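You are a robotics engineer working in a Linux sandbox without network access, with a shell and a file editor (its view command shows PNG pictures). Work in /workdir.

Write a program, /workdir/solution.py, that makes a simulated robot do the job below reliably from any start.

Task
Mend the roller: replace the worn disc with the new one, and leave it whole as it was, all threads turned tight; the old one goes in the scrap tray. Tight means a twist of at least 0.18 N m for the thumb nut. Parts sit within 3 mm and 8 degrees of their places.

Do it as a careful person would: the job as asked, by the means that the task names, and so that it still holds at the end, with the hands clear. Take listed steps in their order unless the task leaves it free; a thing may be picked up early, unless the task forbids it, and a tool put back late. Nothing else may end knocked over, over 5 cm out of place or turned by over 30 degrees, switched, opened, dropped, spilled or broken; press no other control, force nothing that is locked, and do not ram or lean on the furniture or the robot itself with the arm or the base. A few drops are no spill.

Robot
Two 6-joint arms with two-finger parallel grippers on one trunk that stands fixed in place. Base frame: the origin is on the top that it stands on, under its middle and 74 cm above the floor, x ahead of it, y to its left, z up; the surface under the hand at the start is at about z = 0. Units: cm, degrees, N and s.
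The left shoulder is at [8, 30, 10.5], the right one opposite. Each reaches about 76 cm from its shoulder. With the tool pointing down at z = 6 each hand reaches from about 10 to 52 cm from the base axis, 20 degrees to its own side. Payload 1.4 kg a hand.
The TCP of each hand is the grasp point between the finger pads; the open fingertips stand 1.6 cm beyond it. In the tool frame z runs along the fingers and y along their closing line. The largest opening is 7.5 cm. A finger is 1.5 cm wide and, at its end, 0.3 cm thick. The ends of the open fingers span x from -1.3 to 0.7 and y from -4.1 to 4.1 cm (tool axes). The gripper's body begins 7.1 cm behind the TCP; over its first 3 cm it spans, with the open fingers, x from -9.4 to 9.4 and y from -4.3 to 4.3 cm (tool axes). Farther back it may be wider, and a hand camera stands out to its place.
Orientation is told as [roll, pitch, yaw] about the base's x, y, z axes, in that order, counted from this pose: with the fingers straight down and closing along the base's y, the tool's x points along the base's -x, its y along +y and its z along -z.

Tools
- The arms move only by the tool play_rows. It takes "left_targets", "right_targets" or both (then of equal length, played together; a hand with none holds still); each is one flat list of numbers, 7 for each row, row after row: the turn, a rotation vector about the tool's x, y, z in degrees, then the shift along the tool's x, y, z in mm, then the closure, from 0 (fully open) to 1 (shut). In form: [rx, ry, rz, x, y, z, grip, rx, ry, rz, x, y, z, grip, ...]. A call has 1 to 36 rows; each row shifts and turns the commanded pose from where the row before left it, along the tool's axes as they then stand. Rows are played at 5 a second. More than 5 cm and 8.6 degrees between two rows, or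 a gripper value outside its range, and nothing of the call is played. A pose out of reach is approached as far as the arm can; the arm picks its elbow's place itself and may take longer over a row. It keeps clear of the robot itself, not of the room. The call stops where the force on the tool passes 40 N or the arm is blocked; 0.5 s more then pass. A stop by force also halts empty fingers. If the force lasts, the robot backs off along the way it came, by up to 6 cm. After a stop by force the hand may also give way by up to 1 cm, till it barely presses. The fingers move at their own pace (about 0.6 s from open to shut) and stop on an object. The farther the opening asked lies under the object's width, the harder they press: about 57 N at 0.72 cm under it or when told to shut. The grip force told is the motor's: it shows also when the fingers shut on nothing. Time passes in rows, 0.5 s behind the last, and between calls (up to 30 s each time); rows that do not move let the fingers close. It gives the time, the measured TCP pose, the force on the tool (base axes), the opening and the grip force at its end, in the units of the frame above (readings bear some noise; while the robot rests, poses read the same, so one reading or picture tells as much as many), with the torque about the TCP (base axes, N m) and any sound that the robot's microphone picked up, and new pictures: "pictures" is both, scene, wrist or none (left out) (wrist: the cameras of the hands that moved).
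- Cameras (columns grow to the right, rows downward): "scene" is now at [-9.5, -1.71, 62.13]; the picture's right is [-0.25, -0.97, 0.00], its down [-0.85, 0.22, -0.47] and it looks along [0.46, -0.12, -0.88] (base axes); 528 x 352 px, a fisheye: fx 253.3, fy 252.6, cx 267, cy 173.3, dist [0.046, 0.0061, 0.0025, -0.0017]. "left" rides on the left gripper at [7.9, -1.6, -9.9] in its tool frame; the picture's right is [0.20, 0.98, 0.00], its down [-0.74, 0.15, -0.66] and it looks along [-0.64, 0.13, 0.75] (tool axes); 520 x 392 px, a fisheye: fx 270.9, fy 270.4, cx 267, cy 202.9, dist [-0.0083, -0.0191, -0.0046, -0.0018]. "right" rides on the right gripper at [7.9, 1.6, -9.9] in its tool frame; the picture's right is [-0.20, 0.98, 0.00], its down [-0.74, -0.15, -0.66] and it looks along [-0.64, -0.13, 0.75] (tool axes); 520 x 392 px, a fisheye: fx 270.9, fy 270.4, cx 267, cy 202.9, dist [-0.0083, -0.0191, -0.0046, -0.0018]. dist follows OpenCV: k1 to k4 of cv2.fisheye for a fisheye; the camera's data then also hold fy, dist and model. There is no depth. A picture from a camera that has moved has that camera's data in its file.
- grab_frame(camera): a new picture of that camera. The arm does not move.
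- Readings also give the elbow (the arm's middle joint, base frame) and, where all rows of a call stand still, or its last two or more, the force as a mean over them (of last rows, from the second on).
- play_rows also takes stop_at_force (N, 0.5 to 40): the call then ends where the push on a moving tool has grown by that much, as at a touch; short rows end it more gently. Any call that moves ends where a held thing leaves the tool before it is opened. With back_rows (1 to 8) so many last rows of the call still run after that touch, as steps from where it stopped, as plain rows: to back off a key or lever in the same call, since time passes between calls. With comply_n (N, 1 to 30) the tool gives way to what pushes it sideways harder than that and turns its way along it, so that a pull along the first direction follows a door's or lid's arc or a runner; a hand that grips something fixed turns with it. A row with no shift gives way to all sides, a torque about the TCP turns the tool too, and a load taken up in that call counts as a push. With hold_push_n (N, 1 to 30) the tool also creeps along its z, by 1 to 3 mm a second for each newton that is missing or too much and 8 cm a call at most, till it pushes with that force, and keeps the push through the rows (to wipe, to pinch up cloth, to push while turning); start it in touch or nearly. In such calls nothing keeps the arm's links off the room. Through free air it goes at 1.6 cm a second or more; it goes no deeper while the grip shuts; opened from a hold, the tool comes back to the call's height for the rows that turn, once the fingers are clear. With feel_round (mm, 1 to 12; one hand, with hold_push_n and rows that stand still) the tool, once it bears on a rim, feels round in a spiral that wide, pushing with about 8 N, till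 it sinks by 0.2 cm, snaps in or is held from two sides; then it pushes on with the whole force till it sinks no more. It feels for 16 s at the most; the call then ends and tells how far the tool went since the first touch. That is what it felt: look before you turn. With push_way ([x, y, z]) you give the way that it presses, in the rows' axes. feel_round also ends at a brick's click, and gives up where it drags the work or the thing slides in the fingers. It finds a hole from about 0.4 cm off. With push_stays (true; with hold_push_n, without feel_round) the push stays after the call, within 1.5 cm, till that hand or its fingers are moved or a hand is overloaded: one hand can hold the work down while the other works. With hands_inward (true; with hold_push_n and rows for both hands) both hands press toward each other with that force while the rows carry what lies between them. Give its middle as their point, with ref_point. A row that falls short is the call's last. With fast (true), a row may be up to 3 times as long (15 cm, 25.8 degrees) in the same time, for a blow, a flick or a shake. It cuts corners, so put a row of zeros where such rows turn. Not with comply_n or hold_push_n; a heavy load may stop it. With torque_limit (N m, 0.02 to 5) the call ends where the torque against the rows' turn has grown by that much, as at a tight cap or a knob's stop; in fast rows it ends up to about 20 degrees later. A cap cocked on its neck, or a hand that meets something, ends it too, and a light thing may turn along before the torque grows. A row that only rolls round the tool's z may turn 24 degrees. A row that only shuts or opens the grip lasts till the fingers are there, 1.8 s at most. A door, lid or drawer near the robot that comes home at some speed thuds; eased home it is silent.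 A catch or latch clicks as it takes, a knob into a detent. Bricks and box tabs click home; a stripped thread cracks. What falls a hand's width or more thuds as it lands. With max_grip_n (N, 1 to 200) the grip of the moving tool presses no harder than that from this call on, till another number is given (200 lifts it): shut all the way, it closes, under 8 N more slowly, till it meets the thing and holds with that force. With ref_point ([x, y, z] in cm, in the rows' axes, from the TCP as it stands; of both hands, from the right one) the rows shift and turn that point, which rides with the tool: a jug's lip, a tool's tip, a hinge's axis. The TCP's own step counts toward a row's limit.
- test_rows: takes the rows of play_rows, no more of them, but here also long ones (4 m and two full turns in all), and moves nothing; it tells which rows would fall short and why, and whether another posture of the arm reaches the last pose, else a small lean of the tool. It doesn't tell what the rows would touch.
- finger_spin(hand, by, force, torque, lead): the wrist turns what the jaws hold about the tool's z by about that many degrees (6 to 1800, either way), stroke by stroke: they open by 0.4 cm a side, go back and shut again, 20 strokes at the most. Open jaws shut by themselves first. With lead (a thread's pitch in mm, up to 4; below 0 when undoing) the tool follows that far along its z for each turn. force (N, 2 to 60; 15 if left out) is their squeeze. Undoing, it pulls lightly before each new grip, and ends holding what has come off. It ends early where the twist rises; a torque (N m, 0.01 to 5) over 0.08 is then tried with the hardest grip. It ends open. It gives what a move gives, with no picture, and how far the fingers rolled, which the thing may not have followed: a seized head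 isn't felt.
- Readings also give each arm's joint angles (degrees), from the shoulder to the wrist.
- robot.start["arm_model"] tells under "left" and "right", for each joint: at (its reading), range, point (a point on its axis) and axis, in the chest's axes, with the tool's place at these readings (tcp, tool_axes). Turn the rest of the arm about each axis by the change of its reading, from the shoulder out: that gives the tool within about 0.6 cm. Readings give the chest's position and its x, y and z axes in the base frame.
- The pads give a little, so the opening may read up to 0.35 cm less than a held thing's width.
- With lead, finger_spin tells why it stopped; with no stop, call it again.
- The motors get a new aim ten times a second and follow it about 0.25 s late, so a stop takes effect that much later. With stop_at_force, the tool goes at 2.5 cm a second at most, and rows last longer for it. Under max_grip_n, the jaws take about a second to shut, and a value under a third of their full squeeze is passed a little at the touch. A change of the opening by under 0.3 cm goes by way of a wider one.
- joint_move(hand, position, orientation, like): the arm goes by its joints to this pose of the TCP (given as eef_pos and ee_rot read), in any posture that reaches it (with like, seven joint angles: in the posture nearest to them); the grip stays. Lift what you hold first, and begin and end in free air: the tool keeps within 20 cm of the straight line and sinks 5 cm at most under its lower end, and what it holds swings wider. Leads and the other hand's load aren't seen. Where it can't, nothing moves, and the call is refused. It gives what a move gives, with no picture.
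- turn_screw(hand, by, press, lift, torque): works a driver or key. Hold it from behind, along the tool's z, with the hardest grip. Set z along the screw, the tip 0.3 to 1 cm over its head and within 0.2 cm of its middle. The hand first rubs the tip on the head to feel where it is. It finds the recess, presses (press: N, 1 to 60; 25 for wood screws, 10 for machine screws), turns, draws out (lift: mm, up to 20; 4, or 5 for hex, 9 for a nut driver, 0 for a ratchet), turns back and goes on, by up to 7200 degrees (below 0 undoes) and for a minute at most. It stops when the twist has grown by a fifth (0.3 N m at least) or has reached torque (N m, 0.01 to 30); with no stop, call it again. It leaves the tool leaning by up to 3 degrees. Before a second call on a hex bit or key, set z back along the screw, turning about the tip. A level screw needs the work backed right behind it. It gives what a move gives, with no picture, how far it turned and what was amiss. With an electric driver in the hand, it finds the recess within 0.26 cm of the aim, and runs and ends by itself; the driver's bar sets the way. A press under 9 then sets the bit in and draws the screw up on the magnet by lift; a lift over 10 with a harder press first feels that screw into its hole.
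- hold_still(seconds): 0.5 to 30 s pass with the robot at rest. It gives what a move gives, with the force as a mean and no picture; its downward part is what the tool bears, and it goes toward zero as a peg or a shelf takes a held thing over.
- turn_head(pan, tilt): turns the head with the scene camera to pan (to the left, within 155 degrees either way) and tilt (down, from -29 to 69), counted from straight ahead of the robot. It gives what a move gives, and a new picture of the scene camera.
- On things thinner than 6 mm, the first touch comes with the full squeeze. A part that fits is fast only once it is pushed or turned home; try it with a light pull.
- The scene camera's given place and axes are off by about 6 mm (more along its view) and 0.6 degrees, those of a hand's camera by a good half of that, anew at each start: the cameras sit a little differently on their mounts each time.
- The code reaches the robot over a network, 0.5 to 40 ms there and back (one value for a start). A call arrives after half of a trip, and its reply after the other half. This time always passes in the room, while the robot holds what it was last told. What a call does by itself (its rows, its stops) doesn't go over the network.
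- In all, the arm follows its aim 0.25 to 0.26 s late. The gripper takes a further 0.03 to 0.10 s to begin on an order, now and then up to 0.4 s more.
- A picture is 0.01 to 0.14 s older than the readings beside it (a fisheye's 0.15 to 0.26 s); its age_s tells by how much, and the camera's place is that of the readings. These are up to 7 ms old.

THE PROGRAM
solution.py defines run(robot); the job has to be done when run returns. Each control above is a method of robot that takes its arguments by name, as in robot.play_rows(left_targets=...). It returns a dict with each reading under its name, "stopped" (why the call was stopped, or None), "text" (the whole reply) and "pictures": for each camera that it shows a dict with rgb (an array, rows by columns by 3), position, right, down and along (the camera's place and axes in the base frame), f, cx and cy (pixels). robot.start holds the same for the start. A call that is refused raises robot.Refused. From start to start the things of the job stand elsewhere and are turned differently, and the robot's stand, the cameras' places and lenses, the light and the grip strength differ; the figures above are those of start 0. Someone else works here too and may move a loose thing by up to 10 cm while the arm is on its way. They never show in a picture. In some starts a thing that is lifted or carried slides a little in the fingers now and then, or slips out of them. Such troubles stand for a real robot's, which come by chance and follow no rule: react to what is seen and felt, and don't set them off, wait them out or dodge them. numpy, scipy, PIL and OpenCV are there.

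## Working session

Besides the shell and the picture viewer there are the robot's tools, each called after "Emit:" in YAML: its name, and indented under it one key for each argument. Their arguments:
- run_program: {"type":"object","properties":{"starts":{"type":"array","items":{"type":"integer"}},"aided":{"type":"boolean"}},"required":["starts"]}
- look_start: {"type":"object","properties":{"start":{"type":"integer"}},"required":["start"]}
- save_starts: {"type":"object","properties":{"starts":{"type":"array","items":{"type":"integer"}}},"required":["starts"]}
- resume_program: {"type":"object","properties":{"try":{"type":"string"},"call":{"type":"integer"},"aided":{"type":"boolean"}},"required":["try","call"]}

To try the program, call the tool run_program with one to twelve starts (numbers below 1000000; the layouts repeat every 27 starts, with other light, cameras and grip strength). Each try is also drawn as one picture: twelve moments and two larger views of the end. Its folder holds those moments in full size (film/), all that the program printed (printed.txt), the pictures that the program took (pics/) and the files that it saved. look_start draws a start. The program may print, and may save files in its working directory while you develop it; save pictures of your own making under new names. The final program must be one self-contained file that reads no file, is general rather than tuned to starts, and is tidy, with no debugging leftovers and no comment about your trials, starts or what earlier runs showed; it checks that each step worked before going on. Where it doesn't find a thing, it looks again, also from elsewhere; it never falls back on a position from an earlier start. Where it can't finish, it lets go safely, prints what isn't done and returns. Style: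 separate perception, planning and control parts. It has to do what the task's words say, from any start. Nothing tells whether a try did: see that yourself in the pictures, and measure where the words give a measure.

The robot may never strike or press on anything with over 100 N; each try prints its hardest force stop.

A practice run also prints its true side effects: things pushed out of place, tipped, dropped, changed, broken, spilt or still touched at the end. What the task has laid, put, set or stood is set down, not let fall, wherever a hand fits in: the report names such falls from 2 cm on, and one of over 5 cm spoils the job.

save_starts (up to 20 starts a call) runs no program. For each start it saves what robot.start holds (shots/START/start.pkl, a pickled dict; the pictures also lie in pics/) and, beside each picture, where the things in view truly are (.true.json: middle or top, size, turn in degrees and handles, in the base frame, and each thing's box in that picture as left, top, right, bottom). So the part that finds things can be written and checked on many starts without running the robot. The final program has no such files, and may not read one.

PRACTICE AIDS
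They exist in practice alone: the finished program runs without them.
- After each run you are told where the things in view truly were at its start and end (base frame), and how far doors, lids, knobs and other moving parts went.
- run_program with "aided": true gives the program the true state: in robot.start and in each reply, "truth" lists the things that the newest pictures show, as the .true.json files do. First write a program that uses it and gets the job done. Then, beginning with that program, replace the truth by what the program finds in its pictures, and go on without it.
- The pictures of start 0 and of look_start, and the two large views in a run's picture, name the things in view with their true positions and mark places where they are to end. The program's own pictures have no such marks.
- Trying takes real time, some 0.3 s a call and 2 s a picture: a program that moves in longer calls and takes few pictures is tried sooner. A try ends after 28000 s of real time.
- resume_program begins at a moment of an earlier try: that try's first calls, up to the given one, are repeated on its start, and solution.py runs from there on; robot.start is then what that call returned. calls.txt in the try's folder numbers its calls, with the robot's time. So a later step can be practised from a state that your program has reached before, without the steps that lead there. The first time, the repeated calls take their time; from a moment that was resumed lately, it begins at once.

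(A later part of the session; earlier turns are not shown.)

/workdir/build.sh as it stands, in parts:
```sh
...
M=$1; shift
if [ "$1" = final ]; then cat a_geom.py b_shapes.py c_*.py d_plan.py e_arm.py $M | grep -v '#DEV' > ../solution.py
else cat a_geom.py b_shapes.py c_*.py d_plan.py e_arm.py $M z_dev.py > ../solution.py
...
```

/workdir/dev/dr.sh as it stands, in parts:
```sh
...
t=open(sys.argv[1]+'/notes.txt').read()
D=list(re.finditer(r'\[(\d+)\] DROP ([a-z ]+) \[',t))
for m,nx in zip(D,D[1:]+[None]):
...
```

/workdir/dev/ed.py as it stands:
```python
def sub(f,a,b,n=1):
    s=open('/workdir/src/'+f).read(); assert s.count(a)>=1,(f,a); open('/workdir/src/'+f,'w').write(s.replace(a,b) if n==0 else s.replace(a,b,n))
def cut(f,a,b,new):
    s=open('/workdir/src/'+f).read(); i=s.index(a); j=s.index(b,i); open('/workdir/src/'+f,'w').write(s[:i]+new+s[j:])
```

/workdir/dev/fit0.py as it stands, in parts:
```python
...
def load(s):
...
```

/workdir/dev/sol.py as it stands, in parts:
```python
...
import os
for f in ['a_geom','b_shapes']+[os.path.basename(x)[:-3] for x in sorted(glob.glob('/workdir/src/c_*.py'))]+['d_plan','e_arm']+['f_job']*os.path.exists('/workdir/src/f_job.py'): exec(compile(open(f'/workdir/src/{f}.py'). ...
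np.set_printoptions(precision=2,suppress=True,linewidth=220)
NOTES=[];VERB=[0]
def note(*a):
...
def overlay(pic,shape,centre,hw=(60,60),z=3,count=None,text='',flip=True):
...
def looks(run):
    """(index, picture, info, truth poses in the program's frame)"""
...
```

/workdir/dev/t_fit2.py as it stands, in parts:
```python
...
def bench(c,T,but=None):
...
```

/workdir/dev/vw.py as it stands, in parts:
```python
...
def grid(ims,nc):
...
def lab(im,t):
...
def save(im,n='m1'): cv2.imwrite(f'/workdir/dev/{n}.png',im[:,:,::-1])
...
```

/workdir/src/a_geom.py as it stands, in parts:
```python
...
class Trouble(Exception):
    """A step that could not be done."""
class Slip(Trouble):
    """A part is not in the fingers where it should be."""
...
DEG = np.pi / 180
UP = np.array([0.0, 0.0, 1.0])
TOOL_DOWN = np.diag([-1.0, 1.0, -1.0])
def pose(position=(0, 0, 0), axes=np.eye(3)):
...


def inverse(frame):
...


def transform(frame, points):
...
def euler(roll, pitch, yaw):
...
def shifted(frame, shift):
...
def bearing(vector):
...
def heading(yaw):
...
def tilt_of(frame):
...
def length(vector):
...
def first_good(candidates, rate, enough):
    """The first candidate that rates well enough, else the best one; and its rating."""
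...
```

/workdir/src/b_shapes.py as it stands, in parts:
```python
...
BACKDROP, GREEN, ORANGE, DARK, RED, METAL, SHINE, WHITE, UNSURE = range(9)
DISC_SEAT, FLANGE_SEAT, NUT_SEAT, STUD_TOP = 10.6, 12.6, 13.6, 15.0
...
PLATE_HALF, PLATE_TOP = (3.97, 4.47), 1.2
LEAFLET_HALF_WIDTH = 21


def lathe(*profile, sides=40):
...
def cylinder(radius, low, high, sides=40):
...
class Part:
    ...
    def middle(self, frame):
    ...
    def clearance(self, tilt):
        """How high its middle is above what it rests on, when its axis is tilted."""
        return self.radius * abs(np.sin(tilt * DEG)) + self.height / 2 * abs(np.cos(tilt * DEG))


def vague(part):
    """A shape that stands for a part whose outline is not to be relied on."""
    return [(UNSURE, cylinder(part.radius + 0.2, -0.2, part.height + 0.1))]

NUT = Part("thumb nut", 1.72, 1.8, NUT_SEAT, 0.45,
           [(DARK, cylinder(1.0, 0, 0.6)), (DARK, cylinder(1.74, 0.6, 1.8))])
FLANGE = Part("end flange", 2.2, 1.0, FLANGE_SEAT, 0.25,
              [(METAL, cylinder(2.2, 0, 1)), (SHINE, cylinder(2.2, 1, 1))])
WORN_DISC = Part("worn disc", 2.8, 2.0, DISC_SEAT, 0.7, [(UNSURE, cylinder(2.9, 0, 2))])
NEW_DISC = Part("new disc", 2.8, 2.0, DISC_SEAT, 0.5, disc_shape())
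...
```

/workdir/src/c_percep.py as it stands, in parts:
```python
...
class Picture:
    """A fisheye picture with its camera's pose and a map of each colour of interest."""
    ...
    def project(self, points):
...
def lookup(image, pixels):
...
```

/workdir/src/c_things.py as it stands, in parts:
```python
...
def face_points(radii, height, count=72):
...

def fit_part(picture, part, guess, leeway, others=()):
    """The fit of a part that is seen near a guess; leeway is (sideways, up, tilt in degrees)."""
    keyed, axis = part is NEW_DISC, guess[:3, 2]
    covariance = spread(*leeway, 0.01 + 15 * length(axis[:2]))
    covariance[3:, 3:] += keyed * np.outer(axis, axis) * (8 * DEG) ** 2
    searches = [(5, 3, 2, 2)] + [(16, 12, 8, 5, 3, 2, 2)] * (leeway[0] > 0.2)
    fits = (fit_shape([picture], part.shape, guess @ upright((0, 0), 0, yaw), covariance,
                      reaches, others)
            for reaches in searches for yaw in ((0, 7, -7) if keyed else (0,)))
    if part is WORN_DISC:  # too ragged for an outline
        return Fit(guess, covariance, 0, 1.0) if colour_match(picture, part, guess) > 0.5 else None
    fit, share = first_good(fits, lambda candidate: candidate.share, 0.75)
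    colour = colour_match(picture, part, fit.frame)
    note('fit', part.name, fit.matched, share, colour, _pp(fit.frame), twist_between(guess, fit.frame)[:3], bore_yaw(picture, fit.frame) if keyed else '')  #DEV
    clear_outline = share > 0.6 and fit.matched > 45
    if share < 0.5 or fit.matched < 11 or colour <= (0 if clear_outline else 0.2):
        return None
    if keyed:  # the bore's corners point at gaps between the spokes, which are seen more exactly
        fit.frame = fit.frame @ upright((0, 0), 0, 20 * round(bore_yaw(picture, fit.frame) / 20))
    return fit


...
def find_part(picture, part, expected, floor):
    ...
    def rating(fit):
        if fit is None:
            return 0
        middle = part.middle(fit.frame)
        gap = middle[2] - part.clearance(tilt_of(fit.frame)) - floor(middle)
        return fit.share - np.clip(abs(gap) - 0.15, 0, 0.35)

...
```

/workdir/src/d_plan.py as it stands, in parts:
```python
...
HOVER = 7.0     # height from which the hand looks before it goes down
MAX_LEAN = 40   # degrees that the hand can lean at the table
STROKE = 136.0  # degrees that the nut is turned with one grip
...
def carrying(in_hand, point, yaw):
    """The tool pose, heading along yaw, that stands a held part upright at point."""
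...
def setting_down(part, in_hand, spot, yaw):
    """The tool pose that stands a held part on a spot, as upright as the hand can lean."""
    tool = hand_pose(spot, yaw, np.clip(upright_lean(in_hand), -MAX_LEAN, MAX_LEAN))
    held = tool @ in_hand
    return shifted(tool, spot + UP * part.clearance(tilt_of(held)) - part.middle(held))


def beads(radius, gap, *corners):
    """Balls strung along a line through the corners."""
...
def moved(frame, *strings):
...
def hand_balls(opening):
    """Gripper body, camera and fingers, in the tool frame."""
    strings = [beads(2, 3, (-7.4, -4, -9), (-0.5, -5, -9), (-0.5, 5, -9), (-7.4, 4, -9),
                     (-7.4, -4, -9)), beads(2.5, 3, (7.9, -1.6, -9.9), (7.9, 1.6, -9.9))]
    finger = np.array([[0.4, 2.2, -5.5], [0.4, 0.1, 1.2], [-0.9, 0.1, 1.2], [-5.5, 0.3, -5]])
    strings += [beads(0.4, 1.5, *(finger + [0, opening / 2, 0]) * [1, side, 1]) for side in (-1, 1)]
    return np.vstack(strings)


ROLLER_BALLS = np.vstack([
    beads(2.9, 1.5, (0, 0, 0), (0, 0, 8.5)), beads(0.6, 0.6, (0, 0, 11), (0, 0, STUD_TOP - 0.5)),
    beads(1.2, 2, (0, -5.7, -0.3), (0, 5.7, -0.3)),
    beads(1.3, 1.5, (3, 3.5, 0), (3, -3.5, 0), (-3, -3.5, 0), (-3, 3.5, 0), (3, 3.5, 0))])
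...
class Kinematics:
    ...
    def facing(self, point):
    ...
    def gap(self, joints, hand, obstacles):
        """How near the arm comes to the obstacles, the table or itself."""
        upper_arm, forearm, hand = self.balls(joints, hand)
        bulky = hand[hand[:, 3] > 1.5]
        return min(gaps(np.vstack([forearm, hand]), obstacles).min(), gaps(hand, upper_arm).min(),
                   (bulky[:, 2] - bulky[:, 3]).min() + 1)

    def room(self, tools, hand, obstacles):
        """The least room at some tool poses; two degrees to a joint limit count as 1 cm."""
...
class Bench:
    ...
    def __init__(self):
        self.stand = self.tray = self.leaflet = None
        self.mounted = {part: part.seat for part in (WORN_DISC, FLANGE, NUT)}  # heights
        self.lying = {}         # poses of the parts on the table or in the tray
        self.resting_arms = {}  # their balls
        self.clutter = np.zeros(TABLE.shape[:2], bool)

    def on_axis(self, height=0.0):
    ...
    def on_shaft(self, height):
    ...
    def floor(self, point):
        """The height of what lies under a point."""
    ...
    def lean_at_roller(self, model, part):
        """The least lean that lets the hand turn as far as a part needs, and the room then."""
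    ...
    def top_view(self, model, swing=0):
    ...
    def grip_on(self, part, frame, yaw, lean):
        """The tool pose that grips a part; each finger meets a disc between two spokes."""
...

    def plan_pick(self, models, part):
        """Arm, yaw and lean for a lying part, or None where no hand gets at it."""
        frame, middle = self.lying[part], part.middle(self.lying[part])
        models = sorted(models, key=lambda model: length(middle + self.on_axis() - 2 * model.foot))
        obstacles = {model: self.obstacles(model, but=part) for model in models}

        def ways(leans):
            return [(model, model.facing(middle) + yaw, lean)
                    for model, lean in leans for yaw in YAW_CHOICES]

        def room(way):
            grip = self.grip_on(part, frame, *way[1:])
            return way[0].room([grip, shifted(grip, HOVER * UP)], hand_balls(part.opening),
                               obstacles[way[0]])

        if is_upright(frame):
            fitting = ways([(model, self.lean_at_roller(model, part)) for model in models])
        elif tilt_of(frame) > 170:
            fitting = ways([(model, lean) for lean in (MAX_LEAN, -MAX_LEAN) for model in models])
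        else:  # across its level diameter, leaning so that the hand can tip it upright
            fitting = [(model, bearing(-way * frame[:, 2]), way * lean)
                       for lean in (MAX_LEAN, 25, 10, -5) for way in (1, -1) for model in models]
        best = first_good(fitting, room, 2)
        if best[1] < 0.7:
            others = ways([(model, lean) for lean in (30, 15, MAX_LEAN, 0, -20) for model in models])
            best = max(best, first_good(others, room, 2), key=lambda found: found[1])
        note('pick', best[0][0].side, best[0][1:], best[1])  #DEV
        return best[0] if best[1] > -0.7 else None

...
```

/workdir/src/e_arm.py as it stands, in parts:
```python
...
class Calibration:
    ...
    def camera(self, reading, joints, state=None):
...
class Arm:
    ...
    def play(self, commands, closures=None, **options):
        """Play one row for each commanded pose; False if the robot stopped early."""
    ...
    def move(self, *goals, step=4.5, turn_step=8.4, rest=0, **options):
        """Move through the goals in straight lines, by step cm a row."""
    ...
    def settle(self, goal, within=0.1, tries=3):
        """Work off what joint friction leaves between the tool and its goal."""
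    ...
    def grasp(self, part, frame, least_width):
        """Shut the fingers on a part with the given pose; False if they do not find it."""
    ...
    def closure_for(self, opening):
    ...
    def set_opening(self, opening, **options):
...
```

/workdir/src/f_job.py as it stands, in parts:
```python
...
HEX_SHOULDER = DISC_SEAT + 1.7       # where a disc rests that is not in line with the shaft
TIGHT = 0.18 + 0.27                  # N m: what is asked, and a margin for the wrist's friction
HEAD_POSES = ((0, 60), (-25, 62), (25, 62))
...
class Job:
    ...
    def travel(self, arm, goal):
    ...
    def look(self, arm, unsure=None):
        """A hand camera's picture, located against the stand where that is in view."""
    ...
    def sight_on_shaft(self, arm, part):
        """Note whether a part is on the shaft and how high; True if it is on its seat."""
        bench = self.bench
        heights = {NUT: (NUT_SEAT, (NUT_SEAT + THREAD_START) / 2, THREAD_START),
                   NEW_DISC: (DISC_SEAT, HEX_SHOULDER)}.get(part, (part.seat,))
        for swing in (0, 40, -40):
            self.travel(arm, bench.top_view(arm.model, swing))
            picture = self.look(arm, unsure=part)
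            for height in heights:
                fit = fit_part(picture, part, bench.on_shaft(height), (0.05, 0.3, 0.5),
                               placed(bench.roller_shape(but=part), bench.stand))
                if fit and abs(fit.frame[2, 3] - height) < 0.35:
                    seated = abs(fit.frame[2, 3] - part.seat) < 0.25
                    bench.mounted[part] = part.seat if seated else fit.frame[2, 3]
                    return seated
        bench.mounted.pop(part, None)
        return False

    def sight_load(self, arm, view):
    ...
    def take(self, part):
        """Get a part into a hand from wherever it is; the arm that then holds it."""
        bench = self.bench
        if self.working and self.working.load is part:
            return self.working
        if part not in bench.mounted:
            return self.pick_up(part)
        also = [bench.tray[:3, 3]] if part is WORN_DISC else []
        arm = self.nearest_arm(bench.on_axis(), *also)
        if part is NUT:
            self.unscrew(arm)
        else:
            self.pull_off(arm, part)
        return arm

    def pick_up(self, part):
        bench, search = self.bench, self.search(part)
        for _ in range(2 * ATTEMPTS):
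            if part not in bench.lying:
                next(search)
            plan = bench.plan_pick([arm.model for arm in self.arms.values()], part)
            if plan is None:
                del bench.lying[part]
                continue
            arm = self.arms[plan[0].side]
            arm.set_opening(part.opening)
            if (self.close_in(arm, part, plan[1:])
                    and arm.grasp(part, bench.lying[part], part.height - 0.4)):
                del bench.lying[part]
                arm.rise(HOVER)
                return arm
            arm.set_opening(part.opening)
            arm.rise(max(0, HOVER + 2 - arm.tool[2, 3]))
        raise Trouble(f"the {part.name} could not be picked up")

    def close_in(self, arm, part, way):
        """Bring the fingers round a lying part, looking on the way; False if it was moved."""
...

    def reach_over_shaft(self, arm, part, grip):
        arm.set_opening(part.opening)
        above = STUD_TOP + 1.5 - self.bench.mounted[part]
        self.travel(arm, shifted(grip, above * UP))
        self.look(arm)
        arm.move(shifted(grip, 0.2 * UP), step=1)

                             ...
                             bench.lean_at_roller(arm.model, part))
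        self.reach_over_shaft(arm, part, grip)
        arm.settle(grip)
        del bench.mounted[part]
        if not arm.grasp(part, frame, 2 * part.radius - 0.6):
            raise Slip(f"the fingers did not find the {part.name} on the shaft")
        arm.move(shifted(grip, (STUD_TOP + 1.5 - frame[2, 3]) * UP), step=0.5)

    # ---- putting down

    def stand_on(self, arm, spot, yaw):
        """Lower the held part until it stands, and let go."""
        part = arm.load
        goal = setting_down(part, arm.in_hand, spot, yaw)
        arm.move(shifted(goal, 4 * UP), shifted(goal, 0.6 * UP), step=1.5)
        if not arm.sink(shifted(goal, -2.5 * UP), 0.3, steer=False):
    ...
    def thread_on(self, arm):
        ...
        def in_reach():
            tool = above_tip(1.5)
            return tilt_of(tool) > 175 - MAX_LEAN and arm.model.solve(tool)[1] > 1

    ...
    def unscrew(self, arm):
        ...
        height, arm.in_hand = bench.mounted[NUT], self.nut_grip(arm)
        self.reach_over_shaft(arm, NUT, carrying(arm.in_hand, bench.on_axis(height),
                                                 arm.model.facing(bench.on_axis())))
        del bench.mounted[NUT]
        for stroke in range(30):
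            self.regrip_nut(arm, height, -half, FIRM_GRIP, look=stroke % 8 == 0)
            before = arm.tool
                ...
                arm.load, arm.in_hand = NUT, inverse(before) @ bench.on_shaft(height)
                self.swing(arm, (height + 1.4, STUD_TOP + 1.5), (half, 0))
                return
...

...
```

View /workdir/dev/m1.png

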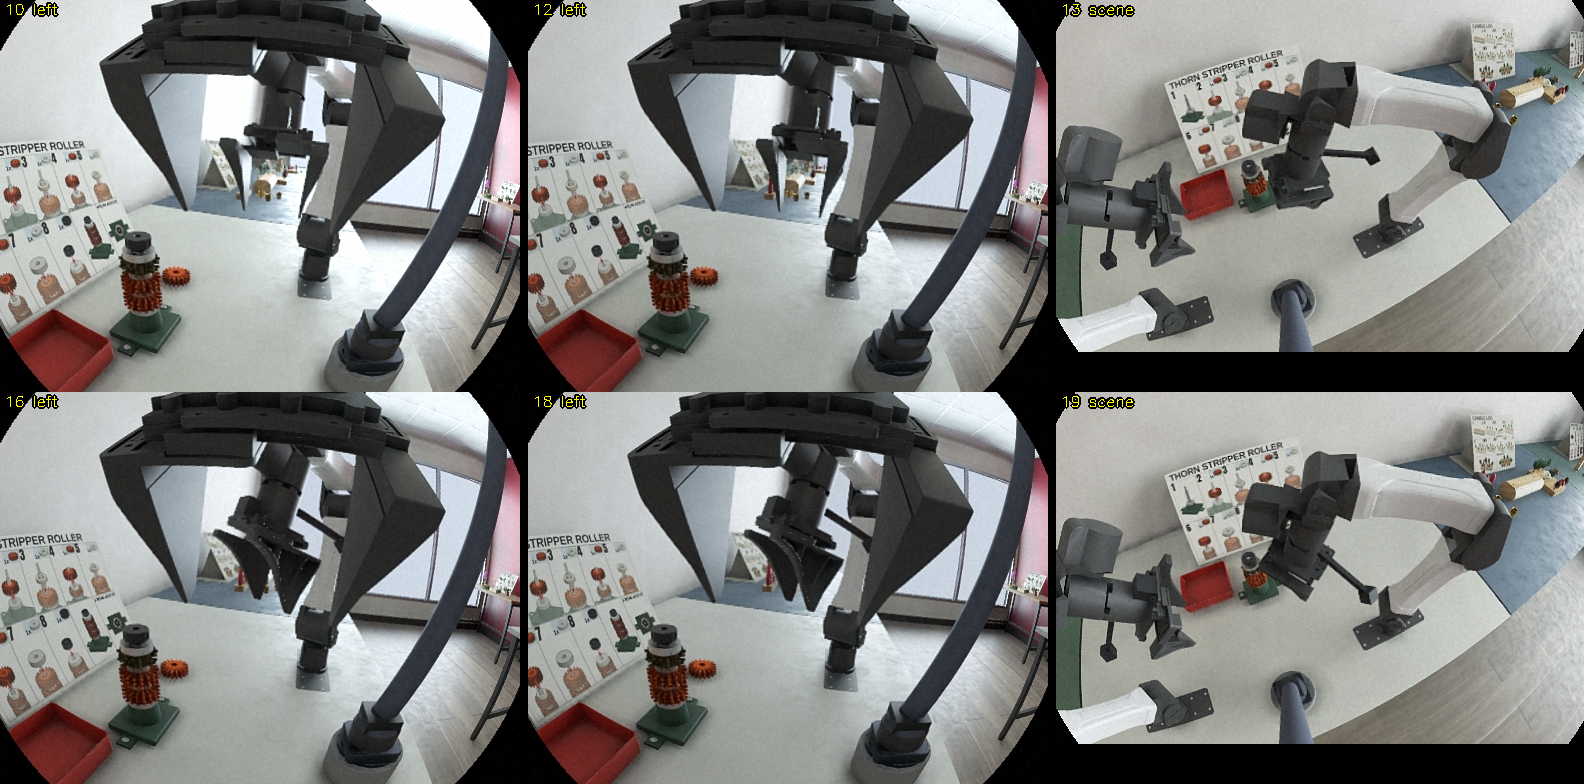

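```bash
cd /workdir/dev; python3 - <<'E'
from sol import *
L=pickle.load(open('/workdir/runs/017_start41/log.pkl','rb'))
ims=[]
for i,cam,side in ((10,'left','right'),(16,'left','right'),(19,'scene','left')):
    r=L[i][2];p=Picture(r['pictures'][cam]);q=[l[2] for l in L[:i+1] if side+'_eef_pos' in l[2]][-1]
    T=pose(q[side+'_eef_pos'],euler(*q[side+'_ee_rot'])@TOOL_DOWN)
    p.rgb=(255*(p.rgb/255.)**.55).astype(np.uint8)
    c=p.project(transform(T,[-3,0,-6]));x0,y0=int(c[0]-70),int(c[1]-70);z=4
    im=cv2.resize(np.pad(p.rgb,((100,100),(100,100),(0,0)))[100+y0:y0+240,100+x0:x0+240],None,fx=z,fy=z,interpolation=cv2.INTER_CUBIC)
    for b in moved(T,hand_balls(q[side+'_width'])):
        u=p.project(b[:3]);cv2.circle(im,tuple(((u-[x0,y0])*z).astype(int)),2,(255,0,0) if b[3]<1 else (0,200,0),-1)
    ims.append(lab(im[::-1,::-1] if cam!='scene' else im,'%d %d %d'%(i,x0,y0)))
    print(transform(inverse(T),p.camera[:3,3]))
save(grid(ims,3))
E
```

```text
[-38.19   3.96   1.86]
[-22.9   30.64  -2.14]
[-36.27 -23.02 -18.15]
```

View /workdir/dev/m1.png

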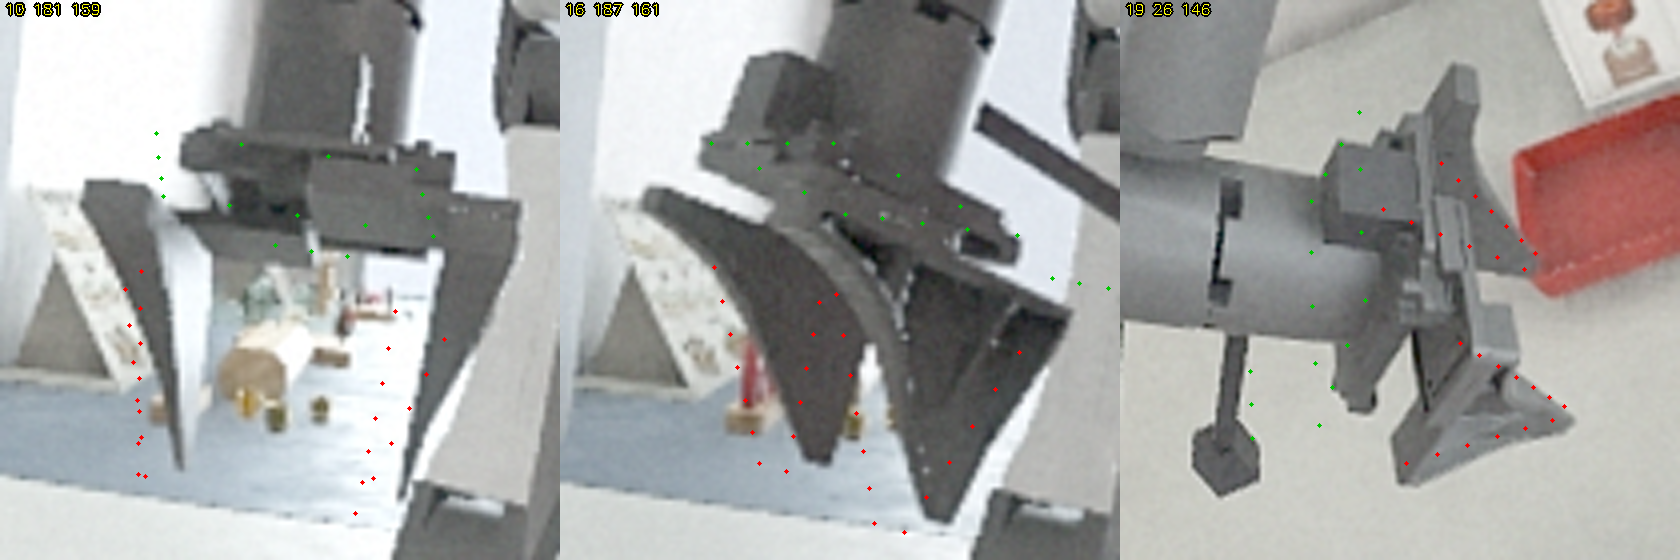

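```bash
cd /workdir/dev; python3 - <<'E'
from sol import *
from scipy.optimize import least_squares as ls
L=pickle.load(open('/workdir/runs/017_start41/log.pkl','rb'))
V={}
for i,x0,y0,ox in ((10,181,159,0),(16,187,161,560)):
    r=L[i][2];p=Picture(r['pictures']['left']);q=[l[2] for l in L[:i+1] if 'right_eef_pos' in l[2]][-1]
    T=pose(q['right_eef_pos'],euler(*q['right_ee_rot'])@TOOL_DOWN)
    V[i]=lambda P,p=p,T=T,x0=x0,y0=y0,ox=ox:559-(p.project(transform(T,P))-[x0,y0])*4+[ox,0]
print(V[10]([[0.1,-3.9,1.42],[0.1,3.9,1.42]]),V[16]([[0.1,-3.9,1.42],[0.1,3.9,1.42]]))
o10=np.array([180,468])-V[10]([0.1,-3.9,1.42]);o16=np.array([818,463])-V[16]([0.1,-3.9,1.42])
for a,b in (((83,212),(642,205)),((87,182),(650,187)),((112,262),(700,248))):
    print(ls(lambda P:np.r_[V[10](P)+o10-a,V[16](P)+o16-b],[-8,-5,-5]).x)
for b in ((700,248),(750,315),(780,390)): print(ls(lambda P:V[16]([P[0],-4.5,P[1]])+o16-b,[-8,-5]).x)
E
```

```text
[[140.64 480.36]
 [355.15 519.09]] [[776.95 473.86]
 [895.23 535.98]]
[-9.4  -6.17 -5.19]
[-9.37 -6.26 -6.03]
[-6.78 -5.82 -4.44]
[-7.41 -4.52]
[-4.58 -2.95]
[-2.27 -0.72]
```

```bash
cd /workdir/dev; python3 - <<'E'
from ed import *
cut('d_plan.py','    finger = np.array([[0.4, 2.2','\n\nROLLER_BALLS','''    finger = np.vstack([
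        beads(0.4, 1.5, (0.4, 2.2, -5.5), (0.4, 0.1, 1.2), (-0.9, 0.1, 1.2), (-4.4, 0.6, -2.9),
              (-8, 1.2, -4.8)), beads(1.2, 2, (-8.5, 1.3, -6.1), (0, 1.4, -6.1))])
    return np.vstack(strings + [(finger + [0, opening / 2, 0, 0]) * [1, side, 1, 1]
                                for side in (-1, 1)])
''')
sub('d_plan.py','MAX_LEAN = 40   # degrees that the hand can lean at the table','LEAN_BACK, LEAN_AHEAD = -33, 47  # degrees that the hand can lean at the table')
sub('d_plan.py','-MAX_LEAN, MAX_LEAN))','LEAN_BACK, LEAN_AHEAD))')
sub('d_plan.py','for lean in (MAX_LEAN, -MAX_LEAN) for','for lean in (LEAN_AHEAD, LEAN_BACK) for')
sub('d_plan.py','''bearing(-way * frame[:, 2]), way * lean)
                       for lean in (MAX_LEAN, 25, 10, -5) for way''','''bearing(-way * frame[:, 2]), max(way * lean, LEAN_BACK))
                       for lean in (LEAN_AHEAD, 25, 10, -5) for way''')
sub('d_plan.py','(30, 15, MAX_LEAN, 0, -20)','(30, 15, 40, 0, -20)')
sub('d_plan.py','hand[:, 3] > 1.5]','hand[:, 3] > 1.1]')
sub('f_job.py','175 - MAX_LEAN','180 - LEAN_AHEAD')
sub('c_things.py','''def fit_part(''','''def wrong_way_up(picture, frame):
    """Whether a nut's black bore shows where it would with the collar on the other side."""
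    if abs(frame[2, 2]) < 0.85:
        return False
    top = NUT.height * (frame[2, 2] > 0)
    here, there = (lookup(picture.smooth, picture.project(transform(frame, face))).mean()
                   for face in (face_points((0.1, 0.25), z) for z in (top, top + NUT_COLLAR)))
    return there < here


def fit_part(''')
sub('c_things.py','''        if fit is None:
            return 0
''','''        if fit is None or part is NUT and wrong_way_up(picture, fit.frame):
            return 0
''')
sub('b_shapes.py','''[(DARK, cylinder(1.0, 0, 0.6)), (DARK, cylinder(1.74, 0.6, 1.8))]''','''[(DARK, cylinder(1.0, 0, NUT_COLLAR)), (DARK, cylinder(1.74, NUT_COLLAR, 1.8))]''')
sub('b_shapes.py','LEAFLET_HALF_WIDTH = 21\n','LEAFLET_HALF_WIDTH = 21\nNUT_COLLAR = 0.6\n')
E
grep -n MAX_LEAN ../src/[a-f]*.py
cat > t_bore.py <<'E'
from sol import *
import re
res=[]
for d in sorted(glob.glob('/workdir/runs/01[2356]_*')):
    run=os.path.basename(d);L=pickle.load(open(d+'/log.pkl','rb'))
    idx={int(x) for x in re.findall(r'\[(\d+)\] FOUND thumb',open(d+'/notes.txt').read())}
    for i,p,c,T in looks(run):
        if i not in idx or 'thumb nut' not in T: continue
        tilt=[t for t in L[i][2]['truth'] if t['name']=='thumb nut'][0]['tilt']
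        if 5<tilt<175: continue
        out=[]
        for flip in (0,1):
            g=T['thumb nut']@pose(UP*1.8*flip,euler(180*flip,0,0))
            f=fit_part(p,NUT,g,(0.5,0.4,0.5))
            if f is None: out.append(np.nan);continue
            top=1.8*(1-flip)
            h,t=(lookup(p.smooth,p.project(transform(f.frame,face_points((0.1,0.25),z)))).mean() for z in (top,top+.6))
            out.append(t/h)
        res.append((tilt>90,*(out[::-1] if tilt>90 else out)))
        if not(res[-1][1]>1.3) or res[-1][2]>0.77: print(run,i,tilt,np.round(res[-1],2))
r=np.array(res,float)
for k in (0,1): print(k,(r[:,0]==k).sum(),np.nanpercentile(r[r[:,0]==k][:,1:],[0,50,100],axis=0).T)
E
python3 t_bore.py
```

```text
013_start0 126 180 [1.   0.77 1.71]
013_start2 299 180 [1.   1.23 0.83]
013_start2 301 180 [1.   0.47 2.88]
013_start5 117 0 [0.  6.7 1.4]
0 118 [[ 2.74  7.86 23.11]
 [ 0.04  0.12  1.4 ]]
1 11 [[ 0.47  4.55 17.28]
 [ 0.06  0.23  2.88]]
```

```bash
cd /workdir/dev; python3 - <<'E'
from sol import *
ims=[]
for run,ii in (('013_start0',(121,126,128)),('013_start2',(297,299,301)),('013_start5',(117,))):
    for i,p,c,T in looks(run):
        if i in ii and 'thumb nut' in T:
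            q=copy(p);q.rgb=(255*(p.rgb/255.)**.6).astype(np.uint8);v=p.camera[:3,3]-T['thumb nut'][:3,3]-1.8*UP
            ims.append(overlay(q,None,T['thumb nut'][:3,3]+UP,(55,55),2,text='%d el %.0f'%(i,np.degrees(np.arcsin(v[2]/length(v))))))
save(grid(ims,7))
E
```

```text
(no output)
```

View /workdir/dev/m1.png

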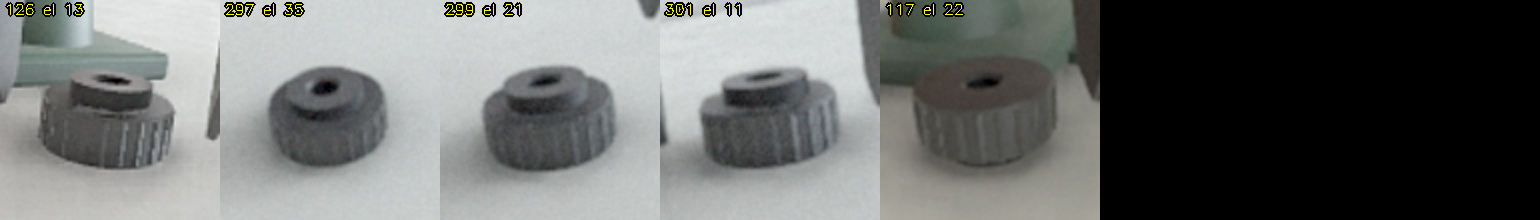

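```bash
cd /workdir/dev; python3 - <<'E'
from ed import *
cut('c_things.py','    if abs(frame[2, 2]) < 0.85:','def fit_part(','''    view = transform(inverse(frame), picture.camera[:3, 3])
    if abs(view[2]) < 0.5 * length(view):  # seen from the side, the outline tells
        return False
    end = NUT.height * (view[2] > 0)
    here, there = (lookup(picture.smooth, picture.project(transform(frame, face))).mean()
                   for face in (face_points((0.1, 0.25), z) for z in (end, end + NUT_COLLAR)))
    return there < 0.7 * here


''')
s=open('/workdir/src/c_things.py').read().rstrip('\n')+'''


def find_hanging(picture, part, tip):
    """The pose of a part that hangs askew with the stud's tip caught in its bore."""
    fits = (fit_part(picture, part, pose(tip + 0.4 * (heading(yaw) - UP), euler(0, tilt, yaw)),
                     (0.3, 0.3, 12)) for tilt in (60, 30) for yaw in range(0, 360, 30))
    fit, share = first_good(fits, lambda candidate: candidate.share if candidate else 0, 0.85)
    note('HANG', part.name, share, fit and (fit.matched, part.middle(fit.frame), tilt_of(fit.frame), bearing(fit.frame[:, 2])))  #DEV
    return fit.frame if share > 0.65 else None


'''
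open('/workdir/src/c_things.py','w').write(s)
E
cat > t_hang.py <<'E'
from sol import *
import re,time
P={p.name:p for p in (NUT,FLANGE,NEW_DISC,WORN_DISC)}
for d in sorted(glob.glob('/workdir/runs/'+sys.argv[1])):
    run=os.path.basename(d);L=pickle.load(open(d+'/log.pkl','rb'))
    D=[(int(a),P[b]) for a,b in re.findall(r'\[(\d+)\] DROP ([a-z ]+) \[',open(d+'/notes.txt').read())]
    K=list(looks(run))
    for n,part in D:
        out=[];t0=time.time();ks=[k for k in K if k[0]>n][:3]
        for i,p,c,T in ks:
            if i>n+12: break
            find_hanging(p,part,c['stand'][:3,3]+STUD_TOP*UP);out.append(NOTES[-1][2:])
        tr=[(t['centre'],t['tilt']) for t in L[ks[0][0]][2]['truth'] if t['name']==part.name.replace('new ','') and t['centre'][2]>10]
        if tr or max(o[0] for o in out)>.5: print(run,n,part.name,tr,'%.1fs'%(time.time()-t0),*['%.2f'%o[0]+(' %d %s %.0f %.0f |'%o[1] if o[1] else '') for o in out])
E
python3 t_hang.py '01[36]_*'
```

```text
013_start0 146 end flange [([26.0, 3.0, 13.1], 0)] 0.9s 0.00 0.00
013_start1 141 end flange [([26.0, 7.9, 13.1], 0)] 1.0s 0.63 92 [25.01  8.95 14.7 ] 7 151 | 0.00
013_start1 170 worn disc [([26.0, 8.0, 11.6], 0)] 0.0s 0.00 1.00 0 [24.82  8.9  15.1 ] 60 150 |
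013_start7 140 end flange [([25.7, -7.7, 14.8], 65)] 0.5s 0.93 135 [26.3  -7.08 14.92] 64 -114 | 0.90 130 [26.38 -7.12 14.91] 64 -112 | 0.90 128 [26.35 -6.99 14.83] 65 -112 |
016_start1 98 thumb nut [([26.5, 7.0, 15.1], 54)] 0.8s 0.74 59 [26.37  7.29 15.18] 55 -64 | 0.71 58 [26.28  7.32 15.27] 54 -65 | 0.80 64 [26.37  7.29 15.14] 55 -64 |
016_start5 156 worn disc [([21.0, -2.0, 11.6], 0)] 0.0s 0.00 1.00 0 [19.65 -0.28 15.1 ] 60 120 |
```

```bash
cd /workdir/dev; python3 - <<'E'
from ed import *
sub('c_things.py','def find_hanging(picture, part, tip):','def find_hanging(pictures, part, tip):')
sub('c_things.py','''(0.3, 0.3, 12)) for tilt in (60, 30) for yaw in range(0, 360, 30))''','''(0.3, 0.3, 12))
            for picture in pictures for tilt in (30, 60) for yaw in range(0, 360, 30))''')
sub('c_things.py','''        middle = part.middle(fit.frame)
        gap = middle[2] - part.clearance(tilt_of(fit.frame)) - floor(middle)
''','''        gap = part.bottom(fit.frame) - floor(part.middle(fit.frame))
''')
sub('b_shapes.py','''abs(np.cos(tilt * DEG))

''','''abs(np.cos(tilt * DEG))

    def bottom(self, frame):
        return self.middle(frame)[2] - self.clearance(tilt_of(frame))

''')
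sub('d_plan.py','''        self.resting_arms = {}''','''        self.hanging = None     # pose of a part that has fallen askew on the stud
        self.resting_arms = {}''')
cut('d_plan.py','    def plan_pick','        def ways(leans)','''    def plan_pick(self, models, part, frame):
        """Arm, yaw and lean for a loose part, or None where no hand gets at it."""
        middle = part.middle(frame)
        low = middle[2] < DISC_SEAT
        models = sorted(models, key=lambda model: length(middle + self.on_axis() - 2 * model.foot))
        obstacles = {model: self.obstacles(model, but=part, roller=low) for model in models}

''')
sub('d_plan.py','''            return way[0].room([grip, shifted(grip, HOVER * UP)], hand_balls(part.opening),
                               obstacles[way[0]])''','''            return way[0].room([grip, shifted(grip, (HOVER if low else 3) * UP)],
                               hand_balls(part.opening), obstacles[way[0]])''')
sub('d_plan.py','''for lean in (LEAN_AHEAD, 25, 10, -5) for way in (1, -1) for model in models]''','''for lean in (LEAN_AHEAD, 25, 10, -5, -22) for way in (1, -1)
                       for model in models]''')
sub('f_job.py','''        for swing in (0, 40, -40):
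            self.travel(arm, bench.top_view(arm.model, swing))
            picture = self.look(arm, unsure=part)
            for height in heights:
                fit = fit_part(picture, part,''','''        pictures = []
        for swing in (0, 40, -40):
            self.travel(arm, bench.top_view(arm.model, swing))
            pictures.append(self.look(arm, unsure=part))
            for height in heights:
                fit = fit_part(pictures[-1], part,''')
sub('f_job.py','''        bench.mounted.pop(part, None)
        return False''','''        bench.mounted.pop(part, None)
        bench.hanging = find_hanging(pictures, part, bench.on_axis(STUD_TOP))
        return False''')
sub('f_job.py','''        if part not in bench.mounted:
            return self.pick_up(part)''','''        if bench.hanging is not None:
            return self.unhook(part)
        if part not in bench.mounted:
            return self.pick_up(part)''')
sub('f_job.py','''            self.pull_off(arm, part)
        return arm
''','''            self.pull_off(arm, part, bench.on_shaft(bench.mounted[part]),
                          arm.model.facing(bench.on_axis()), bench.lean_at_roller(arm.model, part))
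        return arm

    def plan_pick(self, part, frame):
        """The arm that gets at a loose part, if any, and its hand's yaw and lean."""
        plan = self.bench.plan_pick([arm.model for arm in self.arms.values()], part, frame)
        return (self.arms[plan[0].side], plan[1:]) if plan else (None, None)

    def unhook(self, part):
        frame, self.bench.hanging = self.bench.hanging, None
        arm, way = self.plan_pick(part, frame)
        if arm is None:
            raise Trouble(f"the {part.name} hangs on the stud, and no hand gets at it")
        self.pull_off(arm, part, frame, *way)
        return arm
''')
cut('f_job.py','            plan = bench.plan_pick(','                    and arm.grasp(part, bench.lying','''            arm, way = self.plan_pick(part, bench.lying[part])
            if arm is None:
                del bench.lying[part]
                continue
            arm.set_opening(part.opening)
            if (self.close_in(arm, part, way)
''')
cut('f_job.py','    def reach_over_shaft','    # ---- putting down','''    def reach_over_shaft(self, arm, part, grip, lift):
        arm.set_opening(part.opening)
        self.travel(arm, shifted(grip, lift * UP))
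        self.look(arm)
        arm.move(shifted(grip, 0.2 * UP), step=1)
        self.bench.mounted.pop(part, None)

    def pull_off(self, arm, part, frame, yaw, lean):
        grip, lift = self.bench.grip_on(part, frame, yaw, lean), CLEAR_OF_STUD - part.bottom(frame)
        self.reach_over_shaft(arm, part, grip, lift)
        arm.settle(grip)
        if not arm.grasp(part, frame, 2 * part.radius - 0.6):
            raise Slip(f"the fingers did not find the {part.name} on the shaft")
        arm.move(shifted(grip, lift * UP), step=0.5)

''')
sub('f_job.py','''        self.reach_over_shaft(arm, NUT, carrying(arm.in_hand, bench.on_axis(height),
                                                 arm.model.facing(bench.on_axis())))
        del bench.mounted[NUT]
''','''        grip = carrying(arm.in_hand, bench.on_axis(height), arm.model.facing(bench.on_axis()))
        self.reach_over_shaft(arm, NUT, grip, CLEAR_OF_STUD - height)
''')
sub('f_job.py','(height + 1.4, STUD_TOP + 1.5)','(height + 1.4, CLEAR_OF_STUD)')
sub('f_job.py','TIGHT = 0.18','CLEAR_OF_STUD = STUD_TOP + 1.5\nTIGHT = 0.18')
E
cd ..; cat > src/x9.py <<'E'

# drop test over the stud
_B={'n':0};_rng=[None]
_sl=Job.sight_load
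def _sl2(self,arm,view):
    if _rng[0] is None: _rng[0]=np.random.default_rng(int(abs(self.robot.start['pictures']['scene']['position'][0])*1e4)+_SEED)
    if _B['n']>0:
        _B['n']-=1
        off=heading(_rng[0].uniform(0,360))*_rng[0].uniform(0.1,0.6)
        arm.move(view);arm.settle(shifted(view,off-0.5*UP))
        note('DROP',arm.load.name,off)
        arm.play([arm.command]*3,[arm.closure_for(arm.opening+0.6)]*3)
        arm.play([arm.command],[1.0])
    return _sl(self,arm,view)
Job.sight_load=_sl2
_persist=Job.persist
def _p2(self,part,attempt):
    _B['n']=2
    return _persist(self,part,attempt)
Job.persist=_p2
_SEED=0
E
./build.sh "f_job.py x9.py"
```

```text
(no output)
```

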